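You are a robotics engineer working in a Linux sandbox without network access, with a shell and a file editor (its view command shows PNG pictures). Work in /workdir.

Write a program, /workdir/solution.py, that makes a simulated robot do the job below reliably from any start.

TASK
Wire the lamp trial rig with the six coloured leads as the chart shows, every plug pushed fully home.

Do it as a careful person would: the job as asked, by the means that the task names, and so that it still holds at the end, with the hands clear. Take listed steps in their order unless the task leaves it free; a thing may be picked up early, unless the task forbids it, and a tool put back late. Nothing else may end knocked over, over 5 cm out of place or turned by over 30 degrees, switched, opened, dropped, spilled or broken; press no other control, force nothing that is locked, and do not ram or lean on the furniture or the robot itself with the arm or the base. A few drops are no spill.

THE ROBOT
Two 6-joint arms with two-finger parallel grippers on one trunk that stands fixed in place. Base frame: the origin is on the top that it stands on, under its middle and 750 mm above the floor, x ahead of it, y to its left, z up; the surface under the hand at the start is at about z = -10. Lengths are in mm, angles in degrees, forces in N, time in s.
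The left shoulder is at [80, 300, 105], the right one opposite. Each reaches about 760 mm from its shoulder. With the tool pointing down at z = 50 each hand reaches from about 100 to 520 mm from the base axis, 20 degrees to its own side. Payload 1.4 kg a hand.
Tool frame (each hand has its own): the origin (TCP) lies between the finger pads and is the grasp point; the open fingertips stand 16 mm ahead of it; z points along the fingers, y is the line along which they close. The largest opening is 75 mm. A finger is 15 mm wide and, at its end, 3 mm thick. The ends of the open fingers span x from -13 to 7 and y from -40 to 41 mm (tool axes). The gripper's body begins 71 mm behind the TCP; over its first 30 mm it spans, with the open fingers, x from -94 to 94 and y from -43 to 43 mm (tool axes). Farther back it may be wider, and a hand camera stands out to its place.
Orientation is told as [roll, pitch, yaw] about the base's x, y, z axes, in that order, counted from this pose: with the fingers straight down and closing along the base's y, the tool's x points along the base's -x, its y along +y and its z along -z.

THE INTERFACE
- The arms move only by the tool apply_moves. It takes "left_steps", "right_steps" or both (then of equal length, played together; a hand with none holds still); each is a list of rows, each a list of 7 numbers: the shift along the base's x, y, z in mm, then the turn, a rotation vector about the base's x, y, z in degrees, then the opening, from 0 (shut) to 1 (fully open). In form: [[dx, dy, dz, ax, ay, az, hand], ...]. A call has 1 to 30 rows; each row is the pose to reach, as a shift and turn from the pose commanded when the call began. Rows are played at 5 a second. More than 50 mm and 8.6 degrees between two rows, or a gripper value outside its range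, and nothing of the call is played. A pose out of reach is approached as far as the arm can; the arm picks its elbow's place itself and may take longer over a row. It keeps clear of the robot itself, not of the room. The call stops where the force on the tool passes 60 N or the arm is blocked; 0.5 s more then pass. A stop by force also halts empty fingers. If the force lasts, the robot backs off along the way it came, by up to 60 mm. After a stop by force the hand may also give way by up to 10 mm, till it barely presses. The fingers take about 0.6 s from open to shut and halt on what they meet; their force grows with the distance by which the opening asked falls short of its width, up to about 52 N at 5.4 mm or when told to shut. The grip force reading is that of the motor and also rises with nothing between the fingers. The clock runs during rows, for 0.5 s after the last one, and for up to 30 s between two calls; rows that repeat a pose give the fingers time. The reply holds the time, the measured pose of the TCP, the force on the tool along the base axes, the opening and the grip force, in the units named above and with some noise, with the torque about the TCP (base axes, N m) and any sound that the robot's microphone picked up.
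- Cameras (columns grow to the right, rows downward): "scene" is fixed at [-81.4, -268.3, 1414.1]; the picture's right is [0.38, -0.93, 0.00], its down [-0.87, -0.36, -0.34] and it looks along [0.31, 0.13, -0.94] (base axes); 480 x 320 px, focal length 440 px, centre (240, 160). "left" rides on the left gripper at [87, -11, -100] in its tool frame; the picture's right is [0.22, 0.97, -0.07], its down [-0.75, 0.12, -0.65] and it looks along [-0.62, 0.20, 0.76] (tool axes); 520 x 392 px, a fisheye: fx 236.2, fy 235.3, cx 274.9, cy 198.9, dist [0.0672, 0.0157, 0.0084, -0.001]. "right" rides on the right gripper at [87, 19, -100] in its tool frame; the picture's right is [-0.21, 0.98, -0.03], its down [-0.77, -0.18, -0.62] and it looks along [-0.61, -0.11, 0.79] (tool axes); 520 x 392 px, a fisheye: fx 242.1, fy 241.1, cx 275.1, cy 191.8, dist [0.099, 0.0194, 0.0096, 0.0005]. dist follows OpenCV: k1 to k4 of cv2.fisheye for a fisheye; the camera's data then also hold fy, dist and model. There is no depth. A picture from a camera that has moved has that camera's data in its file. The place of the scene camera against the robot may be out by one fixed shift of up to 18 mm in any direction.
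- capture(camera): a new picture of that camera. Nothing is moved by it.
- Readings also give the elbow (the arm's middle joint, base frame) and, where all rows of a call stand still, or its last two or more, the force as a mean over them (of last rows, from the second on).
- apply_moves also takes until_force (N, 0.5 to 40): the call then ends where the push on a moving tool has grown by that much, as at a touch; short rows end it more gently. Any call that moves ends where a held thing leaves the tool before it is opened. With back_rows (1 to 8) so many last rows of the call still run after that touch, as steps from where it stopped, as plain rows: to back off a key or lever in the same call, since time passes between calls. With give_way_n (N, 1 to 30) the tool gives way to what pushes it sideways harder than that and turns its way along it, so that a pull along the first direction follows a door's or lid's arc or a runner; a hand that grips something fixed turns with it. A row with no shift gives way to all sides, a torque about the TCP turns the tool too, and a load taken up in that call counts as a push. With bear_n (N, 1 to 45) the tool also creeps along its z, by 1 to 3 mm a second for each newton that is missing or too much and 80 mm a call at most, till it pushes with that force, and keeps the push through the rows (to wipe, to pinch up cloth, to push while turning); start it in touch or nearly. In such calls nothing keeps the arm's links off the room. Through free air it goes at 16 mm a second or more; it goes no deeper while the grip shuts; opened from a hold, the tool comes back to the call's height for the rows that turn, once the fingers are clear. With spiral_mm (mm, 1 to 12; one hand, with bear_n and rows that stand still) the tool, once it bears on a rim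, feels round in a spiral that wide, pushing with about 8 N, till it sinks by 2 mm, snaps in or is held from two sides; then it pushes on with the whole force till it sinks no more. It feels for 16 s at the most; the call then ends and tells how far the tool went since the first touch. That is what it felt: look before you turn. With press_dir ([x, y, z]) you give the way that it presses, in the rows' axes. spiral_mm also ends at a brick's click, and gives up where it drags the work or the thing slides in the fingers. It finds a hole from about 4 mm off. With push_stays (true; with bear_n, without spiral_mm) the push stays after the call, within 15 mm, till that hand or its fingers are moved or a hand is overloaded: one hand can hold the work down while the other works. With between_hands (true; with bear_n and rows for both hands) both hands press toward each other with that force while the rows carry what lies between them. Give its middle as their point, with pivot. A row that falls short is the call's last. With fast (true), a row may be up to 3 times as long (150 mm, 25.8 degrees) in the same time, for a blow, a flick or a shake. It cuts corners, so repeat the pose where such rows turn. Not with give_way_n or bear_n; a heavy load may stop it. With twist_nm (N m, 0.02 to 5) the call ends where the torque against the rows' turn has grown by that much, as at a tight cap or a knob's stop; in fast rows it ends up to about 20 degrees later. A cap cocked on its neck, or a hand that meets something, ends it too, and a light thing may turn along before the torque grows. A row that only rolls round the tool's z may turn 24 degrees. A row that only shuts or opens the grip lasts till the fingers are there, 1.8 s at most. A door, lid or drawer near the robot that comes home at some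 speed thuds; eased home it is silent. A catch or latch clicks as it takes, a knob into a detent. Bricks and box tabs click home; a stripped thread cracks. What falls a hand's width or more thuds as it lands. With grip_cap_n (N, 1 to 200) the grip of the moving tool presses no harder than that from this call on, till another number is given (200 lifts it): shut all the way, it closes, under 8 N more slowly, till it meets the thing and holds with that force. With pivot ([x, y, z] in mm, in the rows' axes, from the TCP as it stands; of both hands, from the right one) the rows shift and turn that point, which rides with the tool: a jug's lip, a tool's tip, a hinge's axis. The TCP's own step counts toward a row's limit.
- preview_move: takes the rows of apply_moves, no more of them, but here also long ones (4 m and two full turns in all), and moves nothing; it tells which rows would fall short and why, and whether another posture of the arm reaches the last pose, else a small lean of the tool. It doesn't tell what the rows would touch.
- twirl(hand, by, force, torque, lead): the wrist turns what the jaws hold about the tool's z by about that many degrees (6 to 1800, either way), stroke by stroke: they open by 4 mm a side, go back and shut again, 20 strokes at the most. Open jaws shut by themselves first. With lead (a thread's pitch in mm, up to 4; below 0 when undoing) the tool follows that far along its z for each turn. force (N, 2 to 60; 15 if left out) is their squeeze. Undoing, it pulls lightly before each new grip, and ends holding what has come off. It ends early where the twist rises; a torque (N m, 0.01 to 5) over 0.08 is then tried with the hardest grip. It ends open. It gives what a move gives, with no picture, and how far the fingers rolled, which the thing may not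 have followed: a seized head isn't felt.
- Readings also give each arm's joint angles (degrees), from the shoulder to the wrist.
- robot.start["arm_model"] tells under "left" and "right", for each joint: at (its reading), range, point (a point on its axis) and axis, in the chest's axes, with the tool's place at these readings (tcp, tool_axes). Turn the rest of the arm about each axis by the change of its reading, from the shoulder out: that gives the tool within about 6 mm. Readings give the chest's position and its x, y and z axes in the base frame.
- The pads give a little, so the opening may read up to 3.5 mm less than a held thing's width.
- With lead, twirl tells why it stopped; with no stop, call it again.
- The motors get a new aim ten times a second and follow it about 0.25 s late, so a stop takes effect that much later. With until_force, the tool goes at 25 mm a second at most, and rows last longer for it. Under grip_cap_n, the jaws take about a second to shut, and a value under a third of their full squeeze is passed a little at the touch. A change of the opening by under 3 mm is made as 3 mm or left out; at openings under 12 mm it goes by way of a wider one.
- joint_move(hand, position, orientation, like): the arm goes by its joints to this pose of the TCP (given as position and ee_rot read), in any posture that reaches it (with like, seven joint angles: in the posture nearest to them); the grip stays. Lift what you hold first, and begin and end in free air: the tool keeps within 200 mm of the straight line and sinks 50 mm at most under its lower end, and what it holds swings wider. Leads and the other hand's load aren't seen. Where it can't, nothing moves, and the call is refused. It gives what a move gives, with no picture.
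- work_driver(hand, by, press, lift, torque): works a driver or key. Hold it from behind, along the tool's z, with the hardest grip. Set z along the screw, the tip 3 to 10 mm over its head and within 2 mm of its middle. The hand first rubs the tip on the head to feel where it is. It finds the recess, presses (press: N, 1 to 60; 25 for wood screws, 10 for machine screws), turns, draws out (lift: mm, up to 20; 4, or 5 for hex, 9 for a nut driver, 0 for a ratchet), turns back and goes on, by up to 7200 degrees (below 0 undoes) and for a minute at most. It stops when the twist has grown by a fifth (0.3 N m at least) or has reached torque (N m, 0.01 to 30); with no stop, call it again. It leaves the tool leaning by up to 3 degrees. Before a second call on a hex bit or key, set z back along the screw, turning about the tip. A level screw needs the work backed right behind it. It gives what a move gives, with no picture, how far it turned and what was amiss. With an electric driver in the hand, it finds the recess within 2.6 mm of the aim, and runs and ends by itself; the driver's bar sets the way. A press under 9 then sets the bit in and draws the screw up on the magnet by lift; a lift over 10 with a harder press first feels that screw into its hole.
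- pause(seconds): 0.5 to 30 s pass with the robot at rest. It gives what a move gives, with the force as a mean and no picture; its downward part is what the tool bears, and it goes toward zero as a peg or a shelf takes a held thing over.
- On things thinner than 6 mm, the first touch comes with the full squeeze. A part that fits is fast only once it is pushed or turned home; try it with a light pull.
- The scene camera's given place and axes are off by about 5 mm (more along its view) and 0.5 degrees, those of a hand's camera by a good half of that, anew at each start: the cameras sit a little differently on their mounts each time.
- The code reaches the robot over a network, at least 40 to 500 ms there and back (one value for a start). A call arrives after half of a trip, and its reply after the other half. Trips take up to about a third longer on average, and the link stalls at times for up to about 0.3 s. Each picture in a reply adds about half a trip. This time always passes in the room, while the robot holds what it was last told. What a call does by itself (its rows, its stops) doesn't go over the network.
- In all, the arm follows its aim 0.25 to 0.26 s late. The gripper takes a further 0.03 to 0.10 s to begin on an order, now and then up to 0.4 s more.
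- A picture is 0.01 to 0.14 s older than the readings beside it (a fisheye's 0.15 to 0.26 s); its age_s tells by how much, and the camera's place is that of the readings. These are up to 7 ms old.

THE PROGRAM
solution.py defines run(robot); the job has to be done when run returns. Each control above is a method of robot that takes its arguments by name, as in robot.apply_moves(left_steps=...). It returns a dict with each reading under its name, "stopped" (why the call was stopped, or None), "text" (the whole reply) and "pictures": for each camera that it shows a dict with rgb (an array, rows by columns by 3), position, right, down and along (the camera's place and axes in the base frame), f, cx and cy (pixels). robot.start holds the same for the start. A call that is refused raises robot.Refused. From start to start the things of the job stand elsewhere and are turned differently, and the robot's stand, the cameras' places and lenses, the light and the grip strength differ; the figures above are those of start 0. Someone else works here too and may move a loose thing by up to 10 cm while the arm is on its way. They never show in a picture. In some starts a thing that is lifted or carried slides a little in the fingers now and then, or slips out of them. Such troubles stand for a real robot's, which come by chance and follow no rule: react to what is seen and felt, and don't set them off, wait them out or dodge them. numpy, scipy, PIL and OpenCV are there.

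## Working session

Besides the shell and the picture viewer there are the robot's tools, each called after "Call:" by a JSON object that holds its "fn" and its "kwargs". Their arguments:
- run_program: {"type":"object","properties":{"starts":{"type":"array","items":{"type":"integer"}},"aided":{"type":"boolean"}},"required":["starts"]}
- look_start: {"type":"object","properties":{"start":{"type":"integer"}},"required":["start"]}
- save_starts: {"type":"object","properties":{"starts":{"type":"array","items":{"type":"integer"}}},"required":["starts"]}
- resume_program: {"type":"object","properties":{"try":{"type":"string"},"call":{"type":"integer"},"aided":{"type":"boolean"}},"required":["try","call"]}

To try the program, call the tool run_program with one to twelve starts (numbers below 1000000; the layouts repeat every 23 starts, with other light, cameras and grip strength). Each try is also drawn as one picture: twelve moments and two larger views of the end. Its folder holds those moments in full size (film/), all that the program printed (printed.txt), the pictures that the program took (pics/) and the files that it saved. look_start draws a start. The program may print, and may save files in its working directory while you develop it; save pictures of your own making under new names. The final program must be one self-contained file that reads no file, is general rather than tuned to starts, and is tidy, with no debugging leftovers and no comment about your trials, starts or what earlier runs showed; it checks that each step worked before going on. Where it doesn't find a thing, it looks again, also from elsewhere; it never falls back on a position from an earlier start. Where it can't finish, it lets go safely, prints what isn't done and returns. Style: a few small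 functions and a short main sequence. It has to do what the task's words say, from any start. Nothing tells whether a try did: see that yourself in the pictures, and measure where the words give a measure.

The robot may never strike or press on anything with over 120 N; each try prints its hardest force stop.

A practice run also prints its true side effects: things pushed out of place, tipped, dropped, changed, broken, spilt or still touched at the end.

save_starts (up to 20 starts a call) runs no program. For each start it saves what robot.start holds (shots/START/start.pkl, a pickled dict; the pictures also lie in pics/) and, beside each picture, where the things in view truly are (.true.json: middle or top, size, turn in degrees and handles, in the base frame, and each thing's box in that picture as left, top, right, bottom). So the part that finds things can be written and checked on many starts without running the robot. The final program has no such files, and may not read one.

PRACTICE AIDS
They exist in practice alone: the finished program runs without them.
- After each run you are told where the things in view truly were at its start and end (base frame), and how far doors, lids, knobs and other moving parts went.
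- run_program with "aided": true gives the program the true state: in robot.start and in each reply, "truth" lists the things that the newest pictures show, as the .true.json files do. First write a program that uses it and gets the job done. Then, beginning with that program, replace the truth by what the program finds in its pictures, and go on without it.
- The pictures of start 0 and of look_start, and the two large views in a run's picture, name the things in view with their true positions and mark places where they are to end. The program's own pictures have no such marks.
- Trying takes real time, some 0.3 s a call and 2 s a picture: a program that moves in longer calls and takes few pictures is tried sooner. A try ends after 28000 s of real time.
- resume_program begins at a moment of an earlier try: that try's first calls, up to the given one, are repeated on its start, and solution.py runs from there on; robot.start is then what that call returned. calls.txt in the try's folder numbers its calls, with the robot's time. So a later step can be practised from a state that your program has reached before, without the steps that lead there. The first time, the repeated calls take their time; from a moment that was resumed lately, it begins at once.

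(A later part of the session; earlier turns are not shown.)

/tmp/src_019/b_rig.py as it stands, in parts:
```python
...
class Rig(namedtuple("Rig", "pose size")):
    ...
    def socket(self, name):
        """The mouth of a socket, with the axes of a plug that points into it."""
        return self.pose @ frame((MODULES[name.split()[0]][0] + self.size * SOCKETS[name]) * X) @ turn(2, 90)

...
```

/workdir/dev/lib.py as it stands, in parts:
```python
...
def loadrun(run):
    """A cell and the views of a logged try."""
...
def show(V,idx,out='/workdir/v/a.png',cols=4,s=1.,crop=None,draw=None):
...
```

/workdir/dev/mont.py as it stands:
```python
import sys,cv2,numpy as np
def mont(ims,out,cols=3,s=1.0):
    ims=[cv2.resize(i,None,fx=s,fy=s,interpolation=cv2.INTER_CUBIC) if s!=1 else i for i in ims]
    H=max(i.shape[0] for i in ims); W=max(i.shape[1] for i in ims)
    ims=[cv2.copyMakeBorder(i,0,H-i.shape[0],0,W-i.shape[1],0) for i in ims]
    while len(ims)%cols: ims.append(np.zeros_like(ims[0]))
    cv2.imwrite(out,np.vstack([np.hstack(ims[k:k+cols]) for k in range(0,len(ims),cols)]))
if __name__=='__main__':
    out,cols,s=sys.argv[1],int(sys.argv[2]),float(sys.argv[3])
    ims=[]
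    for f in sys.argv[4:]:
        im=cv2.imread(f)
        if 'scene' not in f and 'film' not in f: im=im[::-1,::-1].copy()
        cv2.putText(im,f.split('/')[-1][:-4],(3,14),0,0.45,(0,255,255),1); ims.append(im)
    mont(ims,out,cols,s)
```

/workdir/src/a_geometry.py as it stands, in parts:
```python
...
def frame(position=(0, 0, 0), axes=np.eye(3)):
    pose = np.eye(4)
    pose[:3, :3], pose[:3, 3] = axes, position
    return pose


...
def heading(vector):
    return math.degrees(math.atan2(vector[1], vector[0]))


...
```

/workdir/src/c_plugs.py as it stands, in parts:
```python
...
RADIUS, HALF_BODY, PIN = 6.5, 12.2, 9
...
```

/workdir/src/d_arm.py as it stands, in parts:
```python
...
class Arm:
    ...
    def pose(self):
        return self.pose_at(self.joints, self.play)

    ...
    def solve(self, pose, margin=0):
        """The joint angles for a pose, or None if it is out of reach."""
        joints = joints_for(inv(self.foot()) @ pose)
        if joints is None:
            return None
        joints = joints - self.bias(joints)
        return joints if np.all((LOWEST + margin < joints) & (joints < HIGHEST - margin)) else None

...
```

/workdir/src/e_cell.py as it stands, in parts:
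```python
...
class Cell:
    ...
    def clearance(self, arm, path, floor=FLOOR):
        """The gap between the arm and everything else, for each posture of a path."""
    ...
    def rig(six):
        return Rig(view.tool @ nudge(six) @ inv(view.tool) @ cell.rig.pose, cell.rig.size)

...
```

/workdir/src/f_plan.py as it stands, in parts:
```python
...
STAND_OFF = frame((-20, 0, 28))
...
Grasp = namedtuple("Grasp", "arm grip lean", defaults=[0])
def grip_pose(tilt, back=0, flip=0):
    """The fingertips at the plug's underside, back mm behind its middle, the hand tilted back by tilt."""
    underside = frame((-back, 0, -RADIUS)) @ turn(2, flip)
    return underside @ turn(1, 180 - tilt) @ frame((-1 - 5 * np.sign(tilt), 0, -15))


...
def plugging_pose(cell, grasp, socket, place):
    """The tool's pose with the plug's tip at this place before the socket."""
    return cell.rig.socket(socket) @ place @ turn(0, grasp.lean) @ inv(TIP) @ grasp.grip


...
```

```bash
cd /workdir && cat src/g_*.py; cat dev/hook.py dev/build.sh dev/sm.py dev/lib.py dev/ed.py
```

```text
# ---------------------------------------------------------------- looking for plugs

CHART = {"brown": ("SUPPLY OUT", "SURGE IN"), "purple": ("DUSK OUT", "DRIVER DIM"),
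         "black": ("SURGE OUT", "DRIVER IN"), "yellow": ("DRIVER 2", "WARM IN"),
         "white": ("DRIVER 3", "AMBER IN"), "red": ("DRIVER 1", "COOL IN")}


def look_at(cell, spot):
    """Looks down on a spot of the bench; tells which points of the map were seen well."""
    postures = [(arm, arm.solve(frame(spot) @ turn(2, yaw) @ turn(1, 180 - tilt) @ frame((-25, 0, -140))))
                for arm in cell.arms for yaw in range(0, 360, 30) for tilt in (-35, -15, 5, 25)]
    for arm, joints in sorted((each for each in postures if each[1] is not None),
                              key=lambda each: length(each[1] - each[0].joints)):
        if cell.clearance(arm, [joints]) > 20 and arm.may_take(joints):
            with suppress(Trouble):
                cell.travel(arm, joints)
                return cell.note_bench(arm.look())
    return np.zeros(cell.clutter.shape, bool)


def loose_plugs(cell, colour):
    return [plug for plug in cell.plugs if plug.colour == colour]


def forget(cell, plugs):
    cell.plugs = [plug for plug in cell.plugs if all(plug is not other for other in plugs)]


def search(cell, colour):
    """The loose plugs of a lead; looks over the bench till as many are surely known as there should be."""
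    count = len(set(CHART[colour]) - cell.filled)
    middle = np.mean([MODULES[name.split()[0]][0] for name in CHART[colour]])
    offsets = grid(np.arange(-440, 441, 40), np.arange(-280, 161, 40), [0]).reshape(-1, 3)
    spots = apply(cell.rig.pose, offsets[length(offsets).argsort()] + (middle, -210, -SOCKET_HEIGHT))
    doubts = [plug.pose[:3, 3] for plug in loose_plugs(cell, colour) if plug.score < SURE]
    spots = np.vstack([*cell.hints.pop(colour, []), *doubts, spots[(box_distance(STAND, spots) > 10) & (spots[:, 0] > -100)]])
    while sum(plug.score > SURE for plug in loose_plugs(cell, colour)) < count and len(spots):
        spots = spots[~on_map(look_at(cell, spots[0]), spots) & (length(spots - spots[0]) > 70)]
    return loose_plugs(cell, colour)[:count]


# ---------------------------------------------------------------- handling plugs

FEELING = [(0, .2), (0, 2.3), (0, -1.9), (-2.2, .2), (2.2, .2)]  # places to try, left of and over the hole
PUSHES = [(7, 0, 0), (17, 0, 0), (25, -1, 0), (32, -2, 0), (37, -4, 0),  # force in N, the plug's pitch and yaw
          (37, 2, 0), (42, -2, 3), (42, -2, -3), (46, -3, 0)]


def holds_plug(arm):
    return 11.2 < arm.reading("width") < 14.3


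def hover(cell, grasp, plug):
    """Looks at the plug from just over the place to grip it, and gives it as seen from there."""
    cell.travel(grasp.arm, grasp.arm.reach(HOVER @ plug.pose @ grasp.grip))
    forget(cell, [plug])
    cell.note_bench(grasp.arm.look())
    for seen in loose_plugs(cell, plug.colour):
        if apart(seen, plug) < 15 and seen.pose[:3, 0] @ plug.pose[:3, 0] > .9:
            return seen
    raise Trouble(f"the {plug.colour} plug is not where it was seen")


def pick_up(arm, pose):
    """Sets the fingers on the bench, shuts them and lifts."""
    arm.slide(frame(10 * Z) @ pose, rest=0)
    arm.slide(ONTO_BENCH @ pose, step=5, rest=2)
    arm.grip(0)
    arm.taken_at = arm.pose()
    arm.slide(HOVER @ pose, rest=0)


def take(cell, grasp, plug):
    arm, plug = grasp.arm, hover(cell, grasp, plug)
    pick_up(arm, plug.pose @ grasp.grip)
    held = inv(arm.taken_at) @ plug.pose
    arm.tip = frame(held[:3, 3] * (1, 0, 1)) @ turn(1, heading((held[0, 0], -held[2, 0]))) @ TIP
    if not holds_plug(arm):
        raise Trouble(f"the {plug.colour} plug was not gripped")
    return plug


def release(arm, away):
    arm.tip = arm.taken_at = None
    arm.grip(22)
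    arm.slide(frame(away) @ arm.pose(), rest=0)
    arm.opening = OPEN


def lay(cell, arm, pose):
    cell.travel(arm, arm.reach(HOVER @ pose), step=20, rest=0)
    arm.slide(pose, rest=1)
    release(arm, HOVER[:3, 3])


def move_plug(cell, grasp, plug, place):
    plug = take(cell, grasp, plug)
    lay(cell, grasp.arm, place @ grasp.grip)
    plug.pose[:] = place


def drag_lead(cell, grasp, pose, place):
    cell.travel(grasp.arm, grasp.arm.reach(HOVER @ pose @ grasp.grip))
    pick_up(grasp.arm, pose @ grasp.grip)
    if grasp.arm.reading("width") < .8:
        raise Trouble("the lead was not gripped")
    lay(cell, grasp.arm, place @ grasp.grip)


def tip_from(mouth, arm):
    return (inv(mouth) @ arm.pose() @ arm.tip)[:3, 3]


def bring_tip(arm, mouth, place, drift, tolerance):
    """Brings the pin's tip to a place from the mouth; drift, how far it lands from its aim, is renewed."""
    for _ in range(4):
        arm.run_up(mouth @ frame(place - drift) @ inv(arm.tip), 12 * mouth[:3, 0])
        miss = tip_from(mouth, arm) - place
        drift += miss * (place[0] < 0, .8, .8)
        if length(drift) > 20:
            raise Trouble("the plug doesn't follow the hand")
        if length(miss[1:]) < tolerance:
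            break


def push_in(arm, mouth):
    """Pushes harder and harder as long as the pin sinks in; tells whether the plug snapped home."""
    arm.heard, lead, depths = "", arm.aim - arm.joints, []
    for force, pitch, yaw in PUSHES:
        plug = mouth @ frame(tip_from(mouth, arm)) @ turn(1, pitch) @ turn(2, yaw)
        with suppress(Trouble):
            arm.push(arm.reach(plug @ inv(arm.tip)) + lead, force * mouth[:3, 0])
        depths.append(tip_from(mouth, arm)[0])
        if "snap" in arm.heard or not min(.07 * (force - 7), 1.8) <= depths[-1] - depths[0] < PIN + 3:
            break
    return "snap" in arm.heard


def plug_in(cell, grasp, plug, socket):
    plug = take(cell, grasp, plug)
    arm, drift, lean = grasp.arm, np.zeros(3), turn(0, grasp.lean)
    as_taken, views = arm.tip, [arm.look()]
    cell.travel(arm, arm.reach(plugging_pose(cell, grasp, socket, STAND_OFF)), step=20, rest=0)
    views.append(arm.look())
    mouth = see_socket(cell, views[-1], socket) @ lean
    for offset in FEELING:
        bring_tip(arm, mouth, (-9, 0, 0), drift, tolerance=5)
        views.append(arm.look())
        arm.tip, mouth = see_held(views[-3:], as_taken), see_socket(cell, views[-1], socket) @ lean
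        if not holds_plug(arm) or cell.fits(arm, mouth @ inv(arm.tip), gap=-10, floor=20) is None:
            raise Trouble(f"the plug for {socket} slipped")
        bring_tip(arm, mouth, (2.5, *offset), drift, tolerance=1)
        if push_in(arm, mouth):
            cell.filled.add(socket)
            forget(cell, [plug])
            return release(arm, cell.rig.pose[:3, :3] @ (0, -10, 40))
    raise Trouble(f"the plug didn't go into {socket}")


def let_go(cell, arm):
    """Draws what the hand holds clear of the rig and lays it back where it was taken."""
    if arm.taken_at is not None and arm.reading("width") > .8:
        for back in (25, 50):
            with suppress(Trouble):
                if arm.tip is not None and tip_from(cell.rig.pose, arm)[1] > -8:
                    arm.slide(frame(-back * cell.rig.pose[:3, 1]) @ arm.pose(), step=8, rest=1)
        with suppress(Trouble):
            lay(cell, arm, arm.taken_at)
    with suppress(Trouble):
        if arm.opening < OPEN:
            release(arm, 30 * Z)


# ---------------------------------------------------------------- the job

def next_steps(cell, colour):
    """What can be done next for a lead, the best first; each is a function and its arguments."""
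    plugs = sorted(search(cell, colour), key=lambda plug: apply(inv(cell.rig.pose) @ plug.pose, 100 * X)[0])
    ends = [end for end in zip(plugs[:1] + plugs[-1:], CHART[colour], (1, -1)) if end[1] not in cell.filled]
    anchor = next((cell.rig.socket(name)[:3, 3] for name in CHART[colour] if name in cell.filled), None)
    yield from itertools.islice((way for end in ends for way in ways_to_plug(cell, *end)), 2)
    yield from itertools.islice((way for end in ends for way in ways_to_move(cell, *end, anchor)), 1)
    yield from ways_to_drag(cell, colour, next((plug for plug in plugs if plug.score > SURE), None), anchor)


def step(cell, colour, failures):
    """Does one step for a lead; after each failure it chooses another."""
    steps = list(itertools.islice(next_steps(cell, colour), failures + 1))
    if not steps:
        raise Trouble(f"no {colour} plug can be found and reached")
    action, *arguments = steps[-1]
    action(cell, *arguments)


def wire(cell, colour):
    """Works at a lead till both its plugs are home, or too much has failed."""
    failures = 0
    for _ in range(14):
        if cell.filled >= set(CHART[colour]) or failures > 3:
            return
        try:
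            step(cell, colour, failures)
            failures = 0
        except Trouble as trouble:
            print(f"{colour} lead: {trouble}")
            failures += 1
            for arm in cell.arms:
                let_go(cell, arm)
        cell.hints[colour] = [plug.pose[:3, 3] for plug in loose_plugs(cell, colour)]
        forget(cell, loose_plugs(cell, colour))
        cell.contrast *= 0


def wire_all(cell):
    for _ in range(3):
        for colour in CHART:
            wire(cell, colour)
        with suppress(Trouble):
            check_sockets(cell)
        if cell.filled == set(SOCKETS):
            break


def run(robot):
    cell = Cell(robot)
    try:
        calibrate(cell)
        wire_all(cell)
    except Trouble as trouble:
        print(trouble)
    for arm in cell.arms:
        with suppress(Trouble):
            cell.park(arm)
    missing = sorted(set(SOCKETS) - cell.filled)
    print(f"Not done: no plug in {', '.join(missing)}." if missing else "All twelve plugs are home.")
import pickle as _pk, time as _t, traceback as _tb, copy as _cp, os as _os
np.set_printoptions(precision=1,suppress=True,linewidth=200)
_count_previews=True; VIEWS=[]; CELLS=[]; CALLS=[]; SNAPS={}; EVENTS=[]; _f=open('dev.txt','w'); _t0=_t.time(); _stack=[]
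def log(*a): print('%4d %4.0f v%d'%(len(CALLS),max([c[2].get('time_s',0) for c in CALLS[-3:]]+[0]),len(VIEWS)-1),*a,file=_f,flush=True)
_look=Arm.look
def _l(s): v=_look(s); v.call=len(CALLS); v.tip=s.tip; v.why=list(_stack); v.filled=set(CELLS[0].filled); VIEWS.append(v); return v
Arm.look=_l
_ci=Cell.__init__
def _c(s,r): CELLS.append(s); _ci(s,r)
Cell.__init__=_c
def _s(a):
    if isinstance(a,Plug): return '%s%s %.2f'%(a.colour,_s(a.pose),a.score)
    if isinstance(a,Grasp): return '%s(t%.0f,l%d)'%(a.arm.name,np.degrees(np.arctan2(a.grip[0,2],-a.grip[2,2])),a.lean)+'F'*int(a.grip[1,1]<0)
    if isinstance(a,Arm): return a.name
    if isinstance(a,(Cell,View)): return ''
    if isinstance(a,np.ndarray): return '(%.0f,%.0f,%.0f|%.0f)'%(*a[:3,3],heading(a[:3,0])) if a.shape==(4,4) else str(a) if a.size<8 else ''
    if isinstance(a,(tuple,list)): return '['+' '.join(filter(None,map(_s,a)))+']'
    return '%.2f'%a if isinstance(a,float) else str(a)
def _plain(a):
    if isinstance(a,Arm): return a.name
    if isinstance(a,(Cell,View)): return None
    if isinstance(a,(tuple,list)): return [_plain(x) for x in a]
    return None if isinstance(a,np.ndarray) and a.size>1000 else a
def _state(c):
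    d={k:_cp.deepcopy(v) for k,v in c.__dict__.items() if k not in('arms','plugs','views','contrast')}; d['clutter']=d['clutter'].astype(np.float16); d['views']=[(v.arm.name,v.joints,v.marks) for v in c.views]; d['rig']=tuple(c.rig)
    return dict(cell=d,plugs=[tuple(p) for p in c.plugs],arms=[{k:_cp.deepcopy(v) for k,v in a.__dict__.items() if k not in('robot','reply')} for a in c.arms])
def _wrap(n):
    g=globals()[n]
    def f(*a,**k):
        if n=='step': SNAPS[len(CALLS)]=_state(a[0]); log('== step',_s(a))
        if n in('plug_in','move_plug','drag_lead'): log('plan',n,_s(a[2]),_s(a[1]),_s(a[3]))
        _stack.append(n); c0=len(CALLS)
        try: r=g(*a,**k)
        except Trouble as e:
            if n=='step': log('TROUBLE',e)
            raise
        finally: _stack.pop()
        EVENTS.append((n,c0,len(CALLS),_plain(a),_plain(r)))
        if n=='take': log(n,a[1].arm.reading('width'),a[1].arm.tip[:3,3])
        elif n=='push_in': log(n,r)
        elif n not in('step','bring_tip','plug_in','move_plug','drag_lead'): log(n,_s(a) if n in('look_at',) else '',_s(r))
        return r
    globals()[n]=f
for _n in 'step hover take push_in look_at lay plug_in move_plug drag_lead let_go bring_tip check_sockets'.split():
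    if _n in globals(): _wrap(_n)
_ss=see_socket
def see_socket(c,v,n):
    r=_ss(c,v,n); a=v.arm
    if a.tip is not None: log('    F',1.5 if 'bring_tip' in _stack else 0,'tip',tip_from(r,a))
    return r
_sh=see_held
def see_held(v,t):
    r=_sh(v,t); d=inv(t)@r; log('held(%.1f,%.1f,%.0f)'%(*d[1:3,3],np.degrees(d[2,0]))); return r
_tf=tip_from
def tip_from(m,a):
    r=_tf(m,a)
    if _stack[-1] in('bring_tip','push_in'): log('    F',1.5 if _stack[-1]=='bring_tip' else 'p','tip',r)
    return r
class _R:
    def __init__(s,r): s.r=r; s.start=r.start; s.Refused=r.Refused
    def __getattr__(s,n):
        def f(**k):
            r=getattr(s.r,n)(**k)
            if n=='preview_move':
                if _count_previews: CALLS.append((n,{},{'text':r['text']}))
                if '9 (row' in r['text']: log('refusal')
                return r
            CALLS.append((n,k,{a:b for a,b in r.items() if a!='pictures'}))
            x={a:r[a] for a in set(r)-set(s.start) if 'mean' not in a and 'allow' not in a and a not in('taken','truth','stops so far')}
            if x or r['stopped']: log('EXTRA',x,r['stopped'])
            return r
        return f
_run=run
def _resume(robot,name,call):
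    S=_pk.load(open(f'/workdir/runs/{name}/log.pkl','rb'))['snaps'][call]; c=Cell.__new__(Cell); c.__dict__.update(S['cell']); c.clutter=c.clutter.astype(float); c.rig=Rig(*c.rig); CELLS.append(c)
    c.plugs=[Plug(*p) for p in S['plugs']]; c.arms=[]
    for d in S['arms']: a=Arm.__new__(Arm); a.__dict__.update(d); a.robot=robot; a.reply=robot.start; c.arms.append(a)
    CALLS.extend([('old',{},{})]*call); c.contrast=0*BENCH_MAP
    c.views=[type('V',(),dict(arm=c.arms[n=='right'],joints=j,marks=m)) for n,j,m in c.views]; wire_all(c)
    for a in c.arms: c.park(a)
def run(robot):
    try: _resume(_R(robot),*RESUME) if 'RESUME' in globals() else _run(_R(robot))
    except Exception as e: log(_tb.format_exc()); print('CRASH',repr(e))
    finally:
        c=CELLS[0]; log('end',sorted(set(SOCKETS)-c.filled),'real %.0f'%(_t.time()-_t0))
        _pk.dump(dict(numbers=[*c.rig.pose[:3,3],heading(c.rig.pose[:,1]),c.rig.size],errors=[a.errors for a in c.arms],calls=CALLS,start=robot.start,snaps=SNAPS,events=EVENTS,
                      views=[dict(v.__dict__,arm=v.arm.name,rgb=None) for v in VIEWS]),open('log.pkl','wb'))
#!/bin/sh
cd /workdir; cat src/*.py "$@" > solution.py; python3 -m py_compile solution.py; rm -rf __pycache__; wc -l solution.py; date
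"""One line for each step of a try: sm.py RUN [first call] [last call] [f]"""
import sys,re
a=sys.argv; lo=int(a[2]) if len(a)>2 else 0; hi=int(a[3]) if len(a)>3 else 1e9; F=len(a)>4; o=''
for l in open(f'/workdir/runs/{a[1]}/dev.txt'):
    m=re.match(r'\s*(\d+)\s+(\d+) v(-?\d+) +(.*)',l)
    if not m or not lo<=int(m[1])<=hi: continue
    t=re.sub(' +',' ',m[4]); w=t.split()
    if w[0]=='==': o+='\n%s v%s %s'%(m[1],m[3],w[2][1:4])
    elif w[0]=='plan': o+=' '+re.sub(r'^plug_in [a-z]+|_plug [a-z]+|_lead |,-?\d+(?=\|)|,l0|eft|ight','',t[5:])
    elif w[0]=='refusal': o+='~'
    elif w[0].startswith('held') and not F: o+='' if max(map(abs,eval(t[4:])))<3 else ' '+t
    elif w[0]=='look_at': o+='.'
    elif w[0]=='hover': o+=' h%s:%s'%(m[3],w[-1][-3:] if w[1]!='None' else 'no')
    elif w[0]=='take': o+=' w'+w[1]
    elif w[0]=='F': o+=' '+t[2:].replace(' tip ','').replace('1.5[','t[') if F else {'0':'','1.5':'t'}.get(w[1],'p')
    elif w[0]=='push_in': o+=' IN' if w[-1]=='True' else '|'
    elif w[0]=='EXTRA': o+='' if 'snap' in t or 'stopped' in t else ' '+t[6:50]
    elif w[0]=='TROUBLE': o+=' !'+re.sub(r'the |stopped in | \(.*\)|; the comm.*','',t[8:])
    elif w[0]!='let_go': o+=' '+t.replace(' None','')
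print(re.sub(r'\.{4,}',lambda m:'.x%d'%len(m[0]),o))
import os; os.environ['OPENBLAS_NUM_THREADS']='1'
import sys,glob,pickle,json,time; sys.path.insert(0,'/workdir/dev')
for _f in sorted(glob.glob('/workdir/src/*.py')): exec(compile(open(_f).read(),_f,'exec'))
from mont import mont
from cam import load,truth
np.set_printoptions(precision=2,suppress=True,linewidth=170)
def calviews(f):
    x,D=pickle.load(open(f,'rb')); S=[]
    for d in D: v=View.__new__(View); v.__dict__.update(d); S.append(v)
    return x,S
def loadrun(run):
    """A cell and the views of a logged try."""
    D=pickle.load(open(f'/workdir/runs/{run}/log.pkl','rb')); g=globals(); old=g['spot_rig']; g['spot_rig']=lambda v:rig_at(*D['numbers'])
    c=Cell(type('R',(),dict(start=D['start'] if 'scene' in D['start'].get('pictures',{}) else load(int(run.split('start')[1]))))); g['spot_rig']=old; c.margin=15
    for a,e in zip(c.arms,D['errors']): a.errors=e
    V=[]
    for d in D['views']: v=View.__new__(View); v.__dict__.update(d); v.arm=c.arms[d['arm']=='right']; V.append(v)
    F=[f for f in sorted(glob.glob(f'/workdir/runs/{run}/pics/*.png'),key=lambda f:int(os.path.basename(f).split('_')[0])) if 'scene' not in f][-len(V):]
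    for v,f in zip(V,F):
        v.file=f; assert v.arm.name in os.path.basename(f)
        if v.rgb is None: v.rgb=cv2.imread(f)[...,::-1].copy()
    c.D=D
    return c,V,D['calls']
def show(V,idx,out='/workdir/v/a.png',cols=4,s=1.,crop=None,draw=None):
    ims=[]
    for i in idx:
        im=(255*(V[i].rgb[...,::-1]/255.)**.75).astype(np.uint8); im=cv2.resize(im,None,fx=s,fy=s,interpolation=cv2.INTER_CUBIC)
        if draw:
            for p,col in draw(V[i]):
                for q in V[i].pixels(p).reshape(-1,2): cv2.circle(im,tuple(((q+.5)*s).astype(int)),1,col,-1)
        if crop:
            x,y=(V[i].pixels(apply(V[i].tool,(0,0,15)))*s).astype(int); w,h=int(crop[0]*s/2),int(crop[1]*s/2); im=im[y-h:y+h,x-w:x+w]
        im=im[::-1,::-1].copy(); cv2.putText(im,str(i),(3,14),0,.5,(0,255,255),1); ims.append(im)
    mont(ims,out,cols)
import re,glob
def sub(f,a,b,all=False):
    f=glob.glob(f'/workdir/src/{f}*.py')[0] if '/' not in f else f
    s=open(f).read(); assert a in s,(f,a); assert all or s.count(a)==1,(f,a,'many'); open(f,'w').write(s.replace(a,b))
def redef(f,name,text):
    """Replaces a function or method."""
    f=glob.glob(f'/workdir/src/{f}*.py')[0]; L=open(f).read().split('\n')
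    i=[k for k,l in enumerate(L) if re.match(r'\s*def %s\('%name,l)]; assert len(i)==1,(name,i); i=i[0]; ind=len(L[i])-len(L[i].lstrip()); j=i+1
    while j<len(L) and (not L[j].strip() or len(L[j])-len(L[j].lstrip())>ind): j+=1
    while not L[j-1].strip(): j-=1
    new=text.strip('\n').split('\n') if text.strip() else []
    if not new:
        while j<len(L)-1 and not L[j].strip(): j+=1
    open(f,'w').write('\n'.join(L[:i]+new+L[j:]))
```

```bash
cd /workdir && ls runs | tail -12; ls runs/023_start22 | head -20; python3 dev/sm.py 023_start22 | sed -E 's/~{3,}/~~~/g' | cut -c1-260 | head -70
```

```text
017_start3
018_start3
019_start3
019_start4
019_start7
020_start3
021_start7
022_start7
023_start1
023_start15
023_start22
023_start6
calls.txt
dev.txt
film
film.png
log.pkl
pics
printed.txt
solution.py

52 v23 bro (300,539|61) 0.99 l(t40) SUPPLY OUT h24:.93 w12.5tttpppp IN
72 v27 bro. (249,269|-71) 0.97 l(t35) SURGE IN h29:.95 w12.5ttpppp|tttttpppp IN
103 v33 pur (196,440|88) 0.99 l(t35) DUSK OUT h34:.96 w12.7tttpppp IN
124 v37 pur.~~ (158,98|-114) 0.98 l(t35) DRIVER DIM h39:.96 w12.7ttttpppp IN
151 v42 bla (145,530|90) 0.93 l(t35) SURGE OUT !black plug is not where it was seen
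157 v43 bla.x19 (183,431|104) 0.92 l(t40) SURGE OUT h62:.83 w12.7tttpppppp IN
241 v65 bla.x18 (286,91|-80) 0.69 l(t35) DRIVER IN !black plug is not where it was seen
301 v82 bla.x22~~~ drag(284,262|60) l(t0) (282,346|60) lay
396 v102 bla.x20 (279,169|-82) 0.73 l(t35) DRIVER IN h122:.63 w13.3t held(0.8,-0.1,-4)ttpppp IN
481 v125 yel~ (296,63|65) 0.99 r(t35) DRIVER 2 h126:.96 w12.7ttttttpppp IN
509 v129 yel.~~~ (294,-183|-58) 0.83 r(t35) WARM IN h131:.94 w12.7tttttpppp IN
538 v134 whi~~~ (148,55|125) 0.96 r(t35) DRIVER 3 h135:.94 w12.5tt held(1.0,1.2,-5)ttpppp|ttttpppp IN
570 v139 whi. (258,-292|-71) 0.93 r(t35) AMBER IN h141:.89 w12.7tttpppp IN
594 v144 red~~~ move(166,-134|-143) 0.98 r(t-0)F (234,-170|-32) !red plug is not where it was seen
623 v145 red.x18~~~.x10~~.~~~ drag(244,-110|45) r(t0) (297,-59|45) lay
747 v168 red.x6~~~ move(325,212|176) 0.88 l(t-35)F (228,234|106) h175:.77 w12.7 lay
793 v175 red.. move(289,245|135) 0.90 l(t-0)F (217,174|126) h178:.87 w12.7 {'heard': 'pop'} None lay
830 v178 red..~~~ (286,284|75) 0.94 l(t35) DRIVER 1 h181:.79 w12.5t !plug doesn't follow hand lay
857 v183 red. {'heard': 'pop'} None.. drag(340,118|75) l(t-0)F (323,33|75) lay
898 v186 red..~~~ (269,226|57) 0.81 l(t35) DRIVER 1 !red plug is not where it was seen
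913 v189 red.x9~.x17 (273,226|70) 0.68 l(t40) DRIVER 1 !red plug is not where it was seen
988 v210 red.x14~.x15~~~ move(272,226|60) 0.76 l(t-0)F (229,164|62) h233:.93 w12.7 lay
1096 v233 red.. (230,203|68) 0.93 l(t29) DRIVER 1 !red plug is not where it was seen
1113 v236 red.x9~.x18 (235,207|88) 0.71 r(t40) DRIVER 1 !red plug is not where it was seen
1194 v258 red.x9~...~~~ move(232,203|74) 0.87 l(t20) (299,240|58) h271:.62 w12.7 lay
1270 v271 red.. (292,239|33) 0.90 l(t35) DRIVER 1 h274:.86 w12.5ttttpppp|ttpppppp IN
1309 v278 red.~~~ (268,-147|-126) 0.96 l(t35,l-20) COOL IN h280:.96 w12.5tt held(1.2,-0.7,-3)tpp IN check_sockets
1347 v286 pur (274,255|52) 0.82 l(t35) DUSK OUT !purple plug is not where it was seen
1353 v287 pur..~~~. move(274,61|178) 0.94 l(t-0)F (304,169|51) h291:.96 w12.5 lay
1388 v291 pur.~~~ move(292,154|80) 0.96 l(t20)F (314,203|53) h293:.98 w12.5 lay
1419 v293 pur.~~~ move(302,165|66) 0.95 l(t-0)F (283,136|35) h295:.98 w12.5 lay
1450 v295 pur.~~~ move(276,133|64) 0.95 l(t-0)F (288,160|37) h297:.98 w12.7 lay
1482 v297 pur.~~~ move(282,143|54) 0.97 l(t20)F (314,155|28) h299:.94 w12.7 lay
1513 v299 pur.~~~ move(285,139|67) 0.92 l(t20)F (297,199|42) h301:.92 w12.7 lay
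1545 v301 pur.~~~ move(295,162|53) 0.90 l(t20)F (297,190|32) h303:.95 w12.7 lay
1575 v303 pur.~~~ move(302,169|50) 0.87 l(t20)F (315,184|34) h305:.92 w12.7 lay
1605 v305 pur.~~~ move(310,168|39) 0.86 l(t35)F (310,192|27) h307:.86 w12.7 lay
1634 v307 pur.~~~ move(316,171|33) 0.85 l(t35)F (280,153|15) h309:.86 w11.4 lay
1662 v309 pur.~~~ move(286,151|44) 0.88 l(t20)F (314,203|58) h311:.92 w12.7 lay
1705 v311 pur.~~~ move(299,175|53) 0.88 l(t20)F (296,188|33) h313:.93 w12.7 lay
1734 v313 pur.~~~ move(298,177|54) 0.88 l(t-0)F (290,185|50) h315:.91 w12.7 lay
1763 v315 bla.x18 move(182,-413|-74) 0.64 r(t0) (255,-264|-72) !black plug is not where it was seen
1830 v332 bla.x18 move(236,-451|-58) 0.63 r(t0) (237,-264|-54) !black plug is not where it was seen
1899 v350 bla.~.x5~.x15~~~ move(231,348|-21) 0.67 l(t0) (231,277|-68) !black plug is not where it was seen
1986 v371 bla.x19 drag(372,680|60) l(t20) (281,646|60) !lead was not gripped check_sockets
2071 v392 pur (291,171|74) 0.93 l(t29) DUSK OUT h393:.80 w12.7t !plug doesn't follow hand lay
2090 v395 pur... (277,175|61) 0.81 l(t40) DUSK OUT !purple plug is not where it was seen
2106 v399 pur.~~~ move(275,175|48) 0.88 l(t20) (297,79|8) h401:.75 w12.7 lay
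2137 v401 pur.~~ move(269,96|66) 0.90 l(t0) (265,151|7) h403:.93 w12.5 lay
2166 v403 pur. (276,139|15) 0.89 l(t35) DUSK OUT h405:.77 w12.5t !plug doesn't follow hand lay
2188 v407 pur. (280,172|31) 0.88 l(t40) DUSK OUT h409:.78 w12.7t !plug doesn't follow hand lay
2210 v411 pur.~~~ move(295,185|27) 0.81 l(t20) (289,107|-33) h413:.85 w12.7 lay
2237 v413 pur. (267,125|31) 0.89 l(t35) DUSK OUT !purple plug is not where it was seen
2246 v415 pur. (268,124|32) 0.87 l(t40) DUSK OUT !purple plug is not where it was seen
2256 v417 pur.~~ move(269,125|33) 0.88 l(t-0)F (285,172|33) h419:.85 w12.5 lay
2287 v419 pur. (292,149|2) 0.89 l(t35) DUSK OUT h421:.79 w12.7t !plug doesn't follow hand lay
2308 v423 pur. (295,176|16) 0.82 l(t40) DUSK OUT h425:.76 w12.5t !plug doesn't follow hand lay
2331 v427 pur.~ move(303,189|16) 0.86 l(t20) (294,98|-62) h429:.87 w12.7 lay
2356 v429 pur. (287,123|-15) 0.91 l(t35) DUSK OUT h431:.88 w12.5t !plug doesn't follow hand lay
2378 v433 bla move(332,163|115) 0.90 l(t-35)F (300,214|80) h434:.84 w13.5 lay
2396 v434 bla.. move(279,142|137) 0.83 l(t-0)F (310,250|61) h437:.89 w12.7 lay
2422 v437 bla.~~~ move(305,219|78) 0.87 l(t-0)F (300,287|74) h439:.85 w12.7 lay
2454 v439 bla. (298,237|77) 0.82 l(t35) SURGE OUT h441:.80 w12.5t !plug doesn't follow hand lay
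2476 v443 bla.. (284,245|47) 0.81 l(t40) SURGE OUT !black plug is not where it was seen
2489 v446 bla.~ move(286,247|45) 0.84 l(t20) (299,138|-50) h448:.82 w12.7 lay
2516 v448 bla.x19 (244,189|36) 0.77 l(t35) SURGE OUT h467:.81 w12.7t !plug doesn't follow hand lay
2595 v469 bla. (238,213|49) 0.83 l(t40) SURGE OUT !black plug is not where it was seen
2605 v471 bla.~ move(237,213|51) 0.84 l(t-0)F (299,230|56) h473:.76 w12.7 lay
2637 v473 bla.. (298,235|21) 0.82 l(t35) SURGE OUT !black plug is not where it was seen
```

```bash
cd /workdir && python3 dev/sm.py 023_start1 | sed -E 's/~{3,}/~~~/g' | cut -c1-220 | head -60
```

```text
52 v23 bro (238,123|84) 1.00 r(t40) SUPPLY OUT h24:.94 w11.9tttttpppp IN
75 v27 bro.~ (229,-107|-86) 0.90 l(t40) SURGE IN h29:.94 w11.9ttttpppppp IN
106 v32 pur~~~ move(102,173|100) 0.99 l(t20)F (189,172|26) h33:.98 w12.4 lay
135 v33 pur.. (188,180|37) 0.98 r(t35) DUSK OUT h36:.97 w12.0ttpppp IN
168 v39 pur.~~...~ move(110,-167|-98) 0.95 r(t20)F (213,-161|-7) h42:.95 !purple plug was not gripped {'right hand out of reach, approached as far
195 v42 pur.~.~~~ drag(154,-84|0) r(t0) (185,-19|0) lay
240 v44 pur~~~...~~~ move(100,-100|-129) 0.96 r(t-0)F (215,-158|-24) h47:.93 w11.9 lay
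272 v47 pur.~~~ move(195,-174|-57) 0.97 r(t20)F (239,-141|-5) h49:.98 w12.2 lay
326 v49 pur.~~~ move(230,-161|-30) 0.97 r(t35)F (230,-116|10) h51:.98 w12.4 lay
366 v51 pur.~~~ move(231,-126|-2) 0.98 r(t20)F (251,-167|-25) h53:.99 w11.9 lay
395 v53 pur.~~~ move(249,-173|-12) 0.98 r(t35)F (231,-44|12) h55:.98 w12.4 lay
447 v55 pur.~~~ move(237,-53|6) 0.90 r(t20)F (246,-117|-3) h57:.94 w12.0 lay
499 v57 pur.~~ (246,-123|9) 0.98 r(t29) DRIVER DIM h59:.99 w11.9tttpppppp IN
525 v62 bla.~.x5~.x17 (75,109|127) 0.93 r(t35) SURGE OUT h79:.90 w11.9tttpppp IN
606 v82 bla.~.x5~.x18 drag(126,-88|60) l(t-0)F (148,-17|60) lay
683 v98 bla.~~~ (84,-117|-111) 0.90 l(t35,l-20) DRIVER IN h100:.88 w11.9ttttpppp IN
714 v103 yel !DRIVER 2 is out of reach
714 v103 yel.. !DRIVER 2 is out of reach
721 v105 yel.. !DRIVER 2 is out of reach
727 v107 yel.. !DRIVER 2 is out of reach
733 v109 whi~~~ (197,-591|-83) 0.97 r(t35) AMBER IN h110:.92 w11.8ttpppp IN
757 v113 whi..~~~ (273,-295|80) 0.94 r(t29,l20) DRIVER 3 h116:.99 w12.1ttpppppppppppppppppp|ttttpppppppppppppppppp|ttpppp|tttpppppppppp IN
819 v122 red !DRIVER 1 is out of reach
819 v122 red.x19 !DRIVER 1 is out of reach
861 v135 red.x12 !DRIVER 1 is out of reach
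882 v142 red.x15~. !DRIVER 1 is out of reach check_sockets
926 v156 yel !DRIVER 2 is out of reach
926 v156 yel.. !DRIVER 2 is out of reach
933 v158 yel.. !DRIVER 2 is out of reach
939 v160 yel.. !DRIVER 2 is out of reach
945 v162 red.x12 !DRIVER 1 is out of reach
966 v169 red.x12 !DRIVER 1 is out of reach
988 v176 red.x12 !DRIVER 1 is out of reach
1010 v183 red.x12 !DRIVER 1 is out of reach check_sockets
1040 v193 yel !DRIVER 2 is out of reach
1040 v193 yel.. !DRIVER 2 is out of reach
1047 v195 yel.. !DRIVER 2 is out of reach
1053 v197 yel.. !DRIVER 2 is out of reach
1059 v199 red.x12 !DRIVER 1 is out of reach
1080 v206 red.x12 !DRIVER 1 is out of reach
1102 v213 red.x12 !DRIVER 1 is out of reach
1124 v220 red.x13~~..~.x4 !DRIVER 1 is out of reach check_sockets end ['COOL IN', 'DRIVER 1', 'DRIVER 2', 'WARM IN'] real 2068
```

View /workdir/runs/023_start22/film.png

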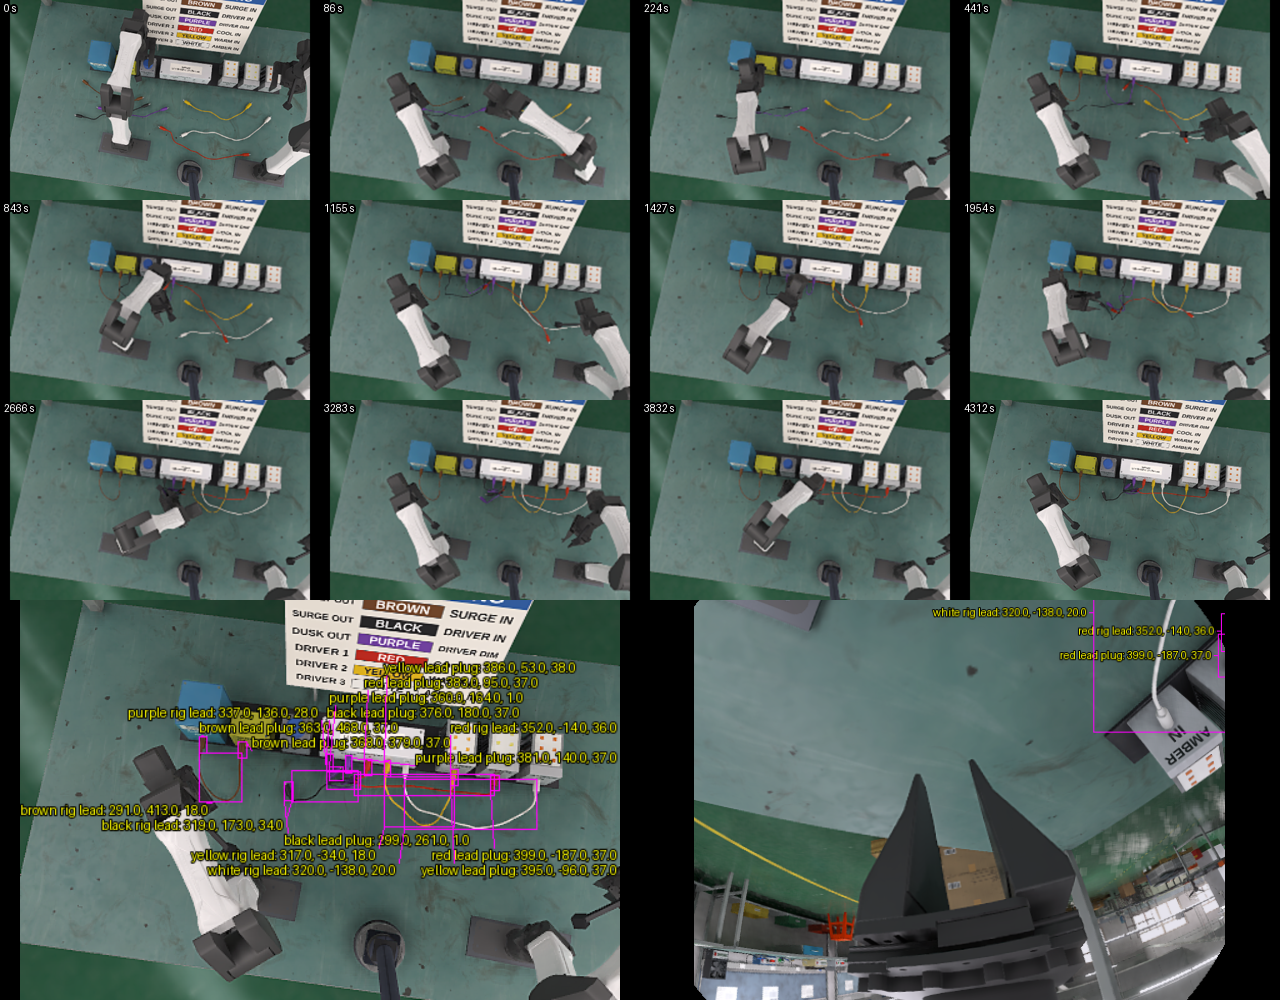

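```bash
cd /workdir && cat > /tmp/a.py <<'E'
exec(open('/workdir/dev/lib.py').read())
c,V,C=loadrun('023_start22')
show(V,[43,82,145,168,175,178,181,183,186,189,291,295],cols=4,s=.9)
E
python3 /tmp/a.py; ls shots shots/22 shots/22/pics
```

```text
shots:
0
1
10
11
12
13
14
15
16
17
18
19
2
20
21
22
23
24
25
26
27
28
29
3
30
31
4
5
6
7
8
9

shots/22:
pics
start.pkl

shots/22/pics:
000_left.json
000_left.png
000_left.true.json
000_right.json
000_right.png
000_right.true.json
000_scene.json
000_scene.png
000_scene.true.json
```

View /workdir/v/a.png

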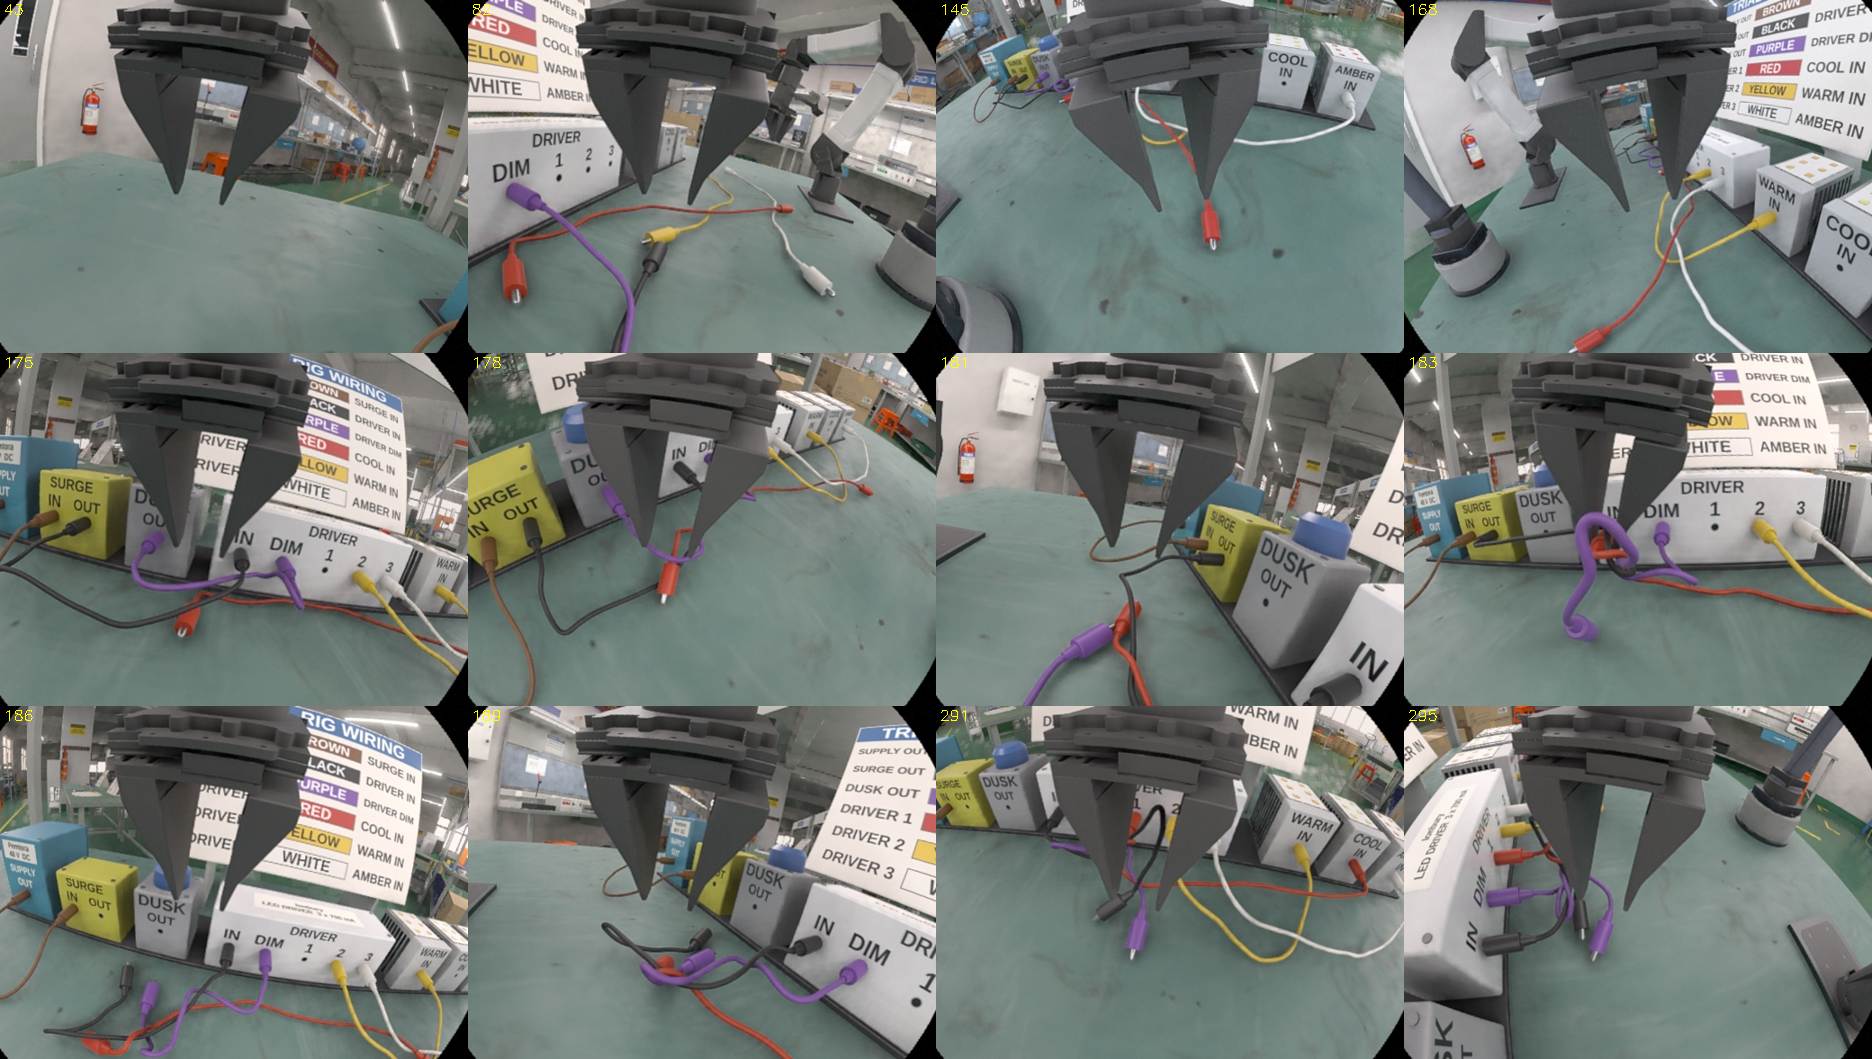

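```bash
cd /workdir && cat > /tmp/a.py <<'E'
exec(open('/workdir/dev/lib.py').read())
c,V,C=loadrun('023_start1')
print(c.rig.pose[:3,3],heading(c.rig.pose[:,1]),c.rig.size, c.arms[1].errors[0])
for s in ('DRIVER 1','DRIVER 2','DRIVER 3'):
  print(s,c.rig.socket(s)[:3,3])
  a=c.arms[1]
  for tilt in (24,29,35):
    for lean in (-55,-40,-20,0,20,40,55):
        g=Grasp(a,grip_pose(tilt,back=7),lean); o=''
        for place in (frame(-30 * X), STAND_OFF, frame(PIN * X), frame((20, 0, 40))):
            p=plugging_pose(c,g,s,place); j=a.solve(p,margin=-50)
            o+=' | %s %4.0f'%(np.round(j).astype(int),c.clearance(a,[j])[0]) if j is not None else ' | none'
        if s=='DRIVER 2': print(tilt,lean,o)
E
python3 /tmp/a.py
```

```text
[ 332.7  -255.62   44.51] 2.3385500505973096 1.0015761538932755 [ 3.02 -0.09 -1.38 -3.44 -0.08 -5.47]
DRIVER 1 [ 332.72 -256.22   44.51]
DRIVER 2 [ 334.36 -296.25   44.51]
24 -55  | [ 35   5 135  56 -57  35]   -4 | [ 34   3 131  61 -58  33]   12 | [ 30  10 130  49 -58  26]  -17 | [ 29   6 123  57 -58  24]   -9
24 -40  | [ 29  -8 139  48 -45  24]    4 | [ 27  -9 133  54 -45  22]   19 | [ 24  -1 133  43 -44  18]  -15 | [ 23  -3 125  52 -44  16]   -2
24 -20  | [ 15 -20 141  44 -24  12]    5 | [ 14 -19 134  50 -23  12]   21 | [ 12 -11 135  40 -23  10]   -7 | [ 11 -11 126  49 -23   9]   -2
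24 0  | [ -4 -24 141  43   2   3]    5 | [ -4 -22 134  49   2   3]   21 | [ -3 -14 135  40   1   3]    1 | [ -3 -13 125  49   1   3]   -2
24 20  | [-21 -18 140  46  26  -7]    7 | [-20 -17 133  51  26  -6]   23 | [-18  -9 134  42  25  -3]   -7 | [-17  -9 124  51  25  -2]   -2
24 40  | [-34  -4 136  52  46 -18]    4 | [-33  -6 130  58  46 -17]   21 | [-29   2 130  47  46 -12]   -7 | [-28   0 122  56  46 -10]   -2
24 55  | [-40  10 132  61  57 -31]    2 | [-39   7 127  66  58 -28]   18 | [-35  13 126  55  58 -22]   -7 | [-34  10 119  63  59 -19]   -9
29 -55  | [ 37   1 140  50 -59  32]    2 | [ 36  -2 136  55 -60  29]   15 | [ 32   5 136  41 -60  21]  -10 | [ 30   1 129  49 -60  18]   -7
29 -40  | [ 30 -13 144  43 -47  21]    2 | [ 29 -14 138  49 -46  19]   13 | [ 25  -6 138  37 -46  14]  -10 | [ 24  -8 130  45 -45  13]   -1
29 -20  | [ 16 -26 146  40 -25  11]   -1 | [ 15 -25 139  46 -24  10]   12 | [ 13 -16 140  35 -23   8]   -1 | [ 12 -16 131  44 -23   8]   -1
29 0  | [ -4 -29 146  39   2   3]   -2 | [ -4 -28 138  45   2   3]   12 | [ -3 -19 140  35   2   3]    4 | [ -3 -18 130  44   2   3]   -1
29 20  | [-23 -23 144  41  28  -6]   -0 | [-22 -22 137  47  27  -5]   14 | [-19 -14 139  36  26  -2]   -1 | [-18 -14 129  45  26  -1]   -1
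29 40  | [-36  -9 141  47  48 -16]    4 | [-34 -10 135  53  48 -14]   17 | [-31  -3 136  40  47  -9]   -1 | [-30  -5 128  49  47  -7]   -1
29 55  | [-42   6 136  56  60 -28]    2 | [-41   3 132  61  60 -25]   20 | [-37   9 132  47  60 -17]   -1 | [-35   5 125  55  60 -14]   -7
35 -55  | [ 40  -5 146  42 -62  27]    1 | [ 38  -8 142  47 -62  23]    7 | [ 33  -1 143  30 -61  14]   -8 | [ 32  -5 136  38 -61  11]   -3
35 -40  | [ 32 -19 149  37 -49  18]   -2 | [ 31 -20 143  42 -48  15]    5 | [ 27 -12 145  28 -47  10]   -1 | [ 25 -14 137  37 -46   8]   -0
35 -20  | [ 17 -32 151  35 -26  10]   -5 | [ 16 -31 144  40 -25   9]    4 | [ 13 -22 146  28 -24   6]    5 | [ 13 -22 137  37 -24   6]   -0
35 0  | [ -4 -36 151  35   2   3]   -6 | [ -4 -34 144  40   2   3]    3 | [ -4 -25 146  29   2   3]    8 | [ -3 -24 136  38   2   3]   -0
35 20  | [-24 -29 149  37  30  -4]   -5 | [-23 -29 143  42  29  -3]    5 | [-20 -20 145  30  27   0]    5 | [-19 -20 135  39  27   1]   -0
35 40  | [-38 -14 146  41  51 -13]    0 | [-37 -16 140  46  50 -11]    8 | [-32  -8 142  32  49  -4]    4 | [-31 -10 134  41  49  -2]   -0
35 55  | [-45   1 142  49  62 -24]    2 | [-43  -3 138  53  62 -20]   11 | [-38   4 139  37  62 -10]    2 | [-37   0 132  45  62  -7]   -3
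DRIVER 3 [ 335.99 -336.28   44.51]
```

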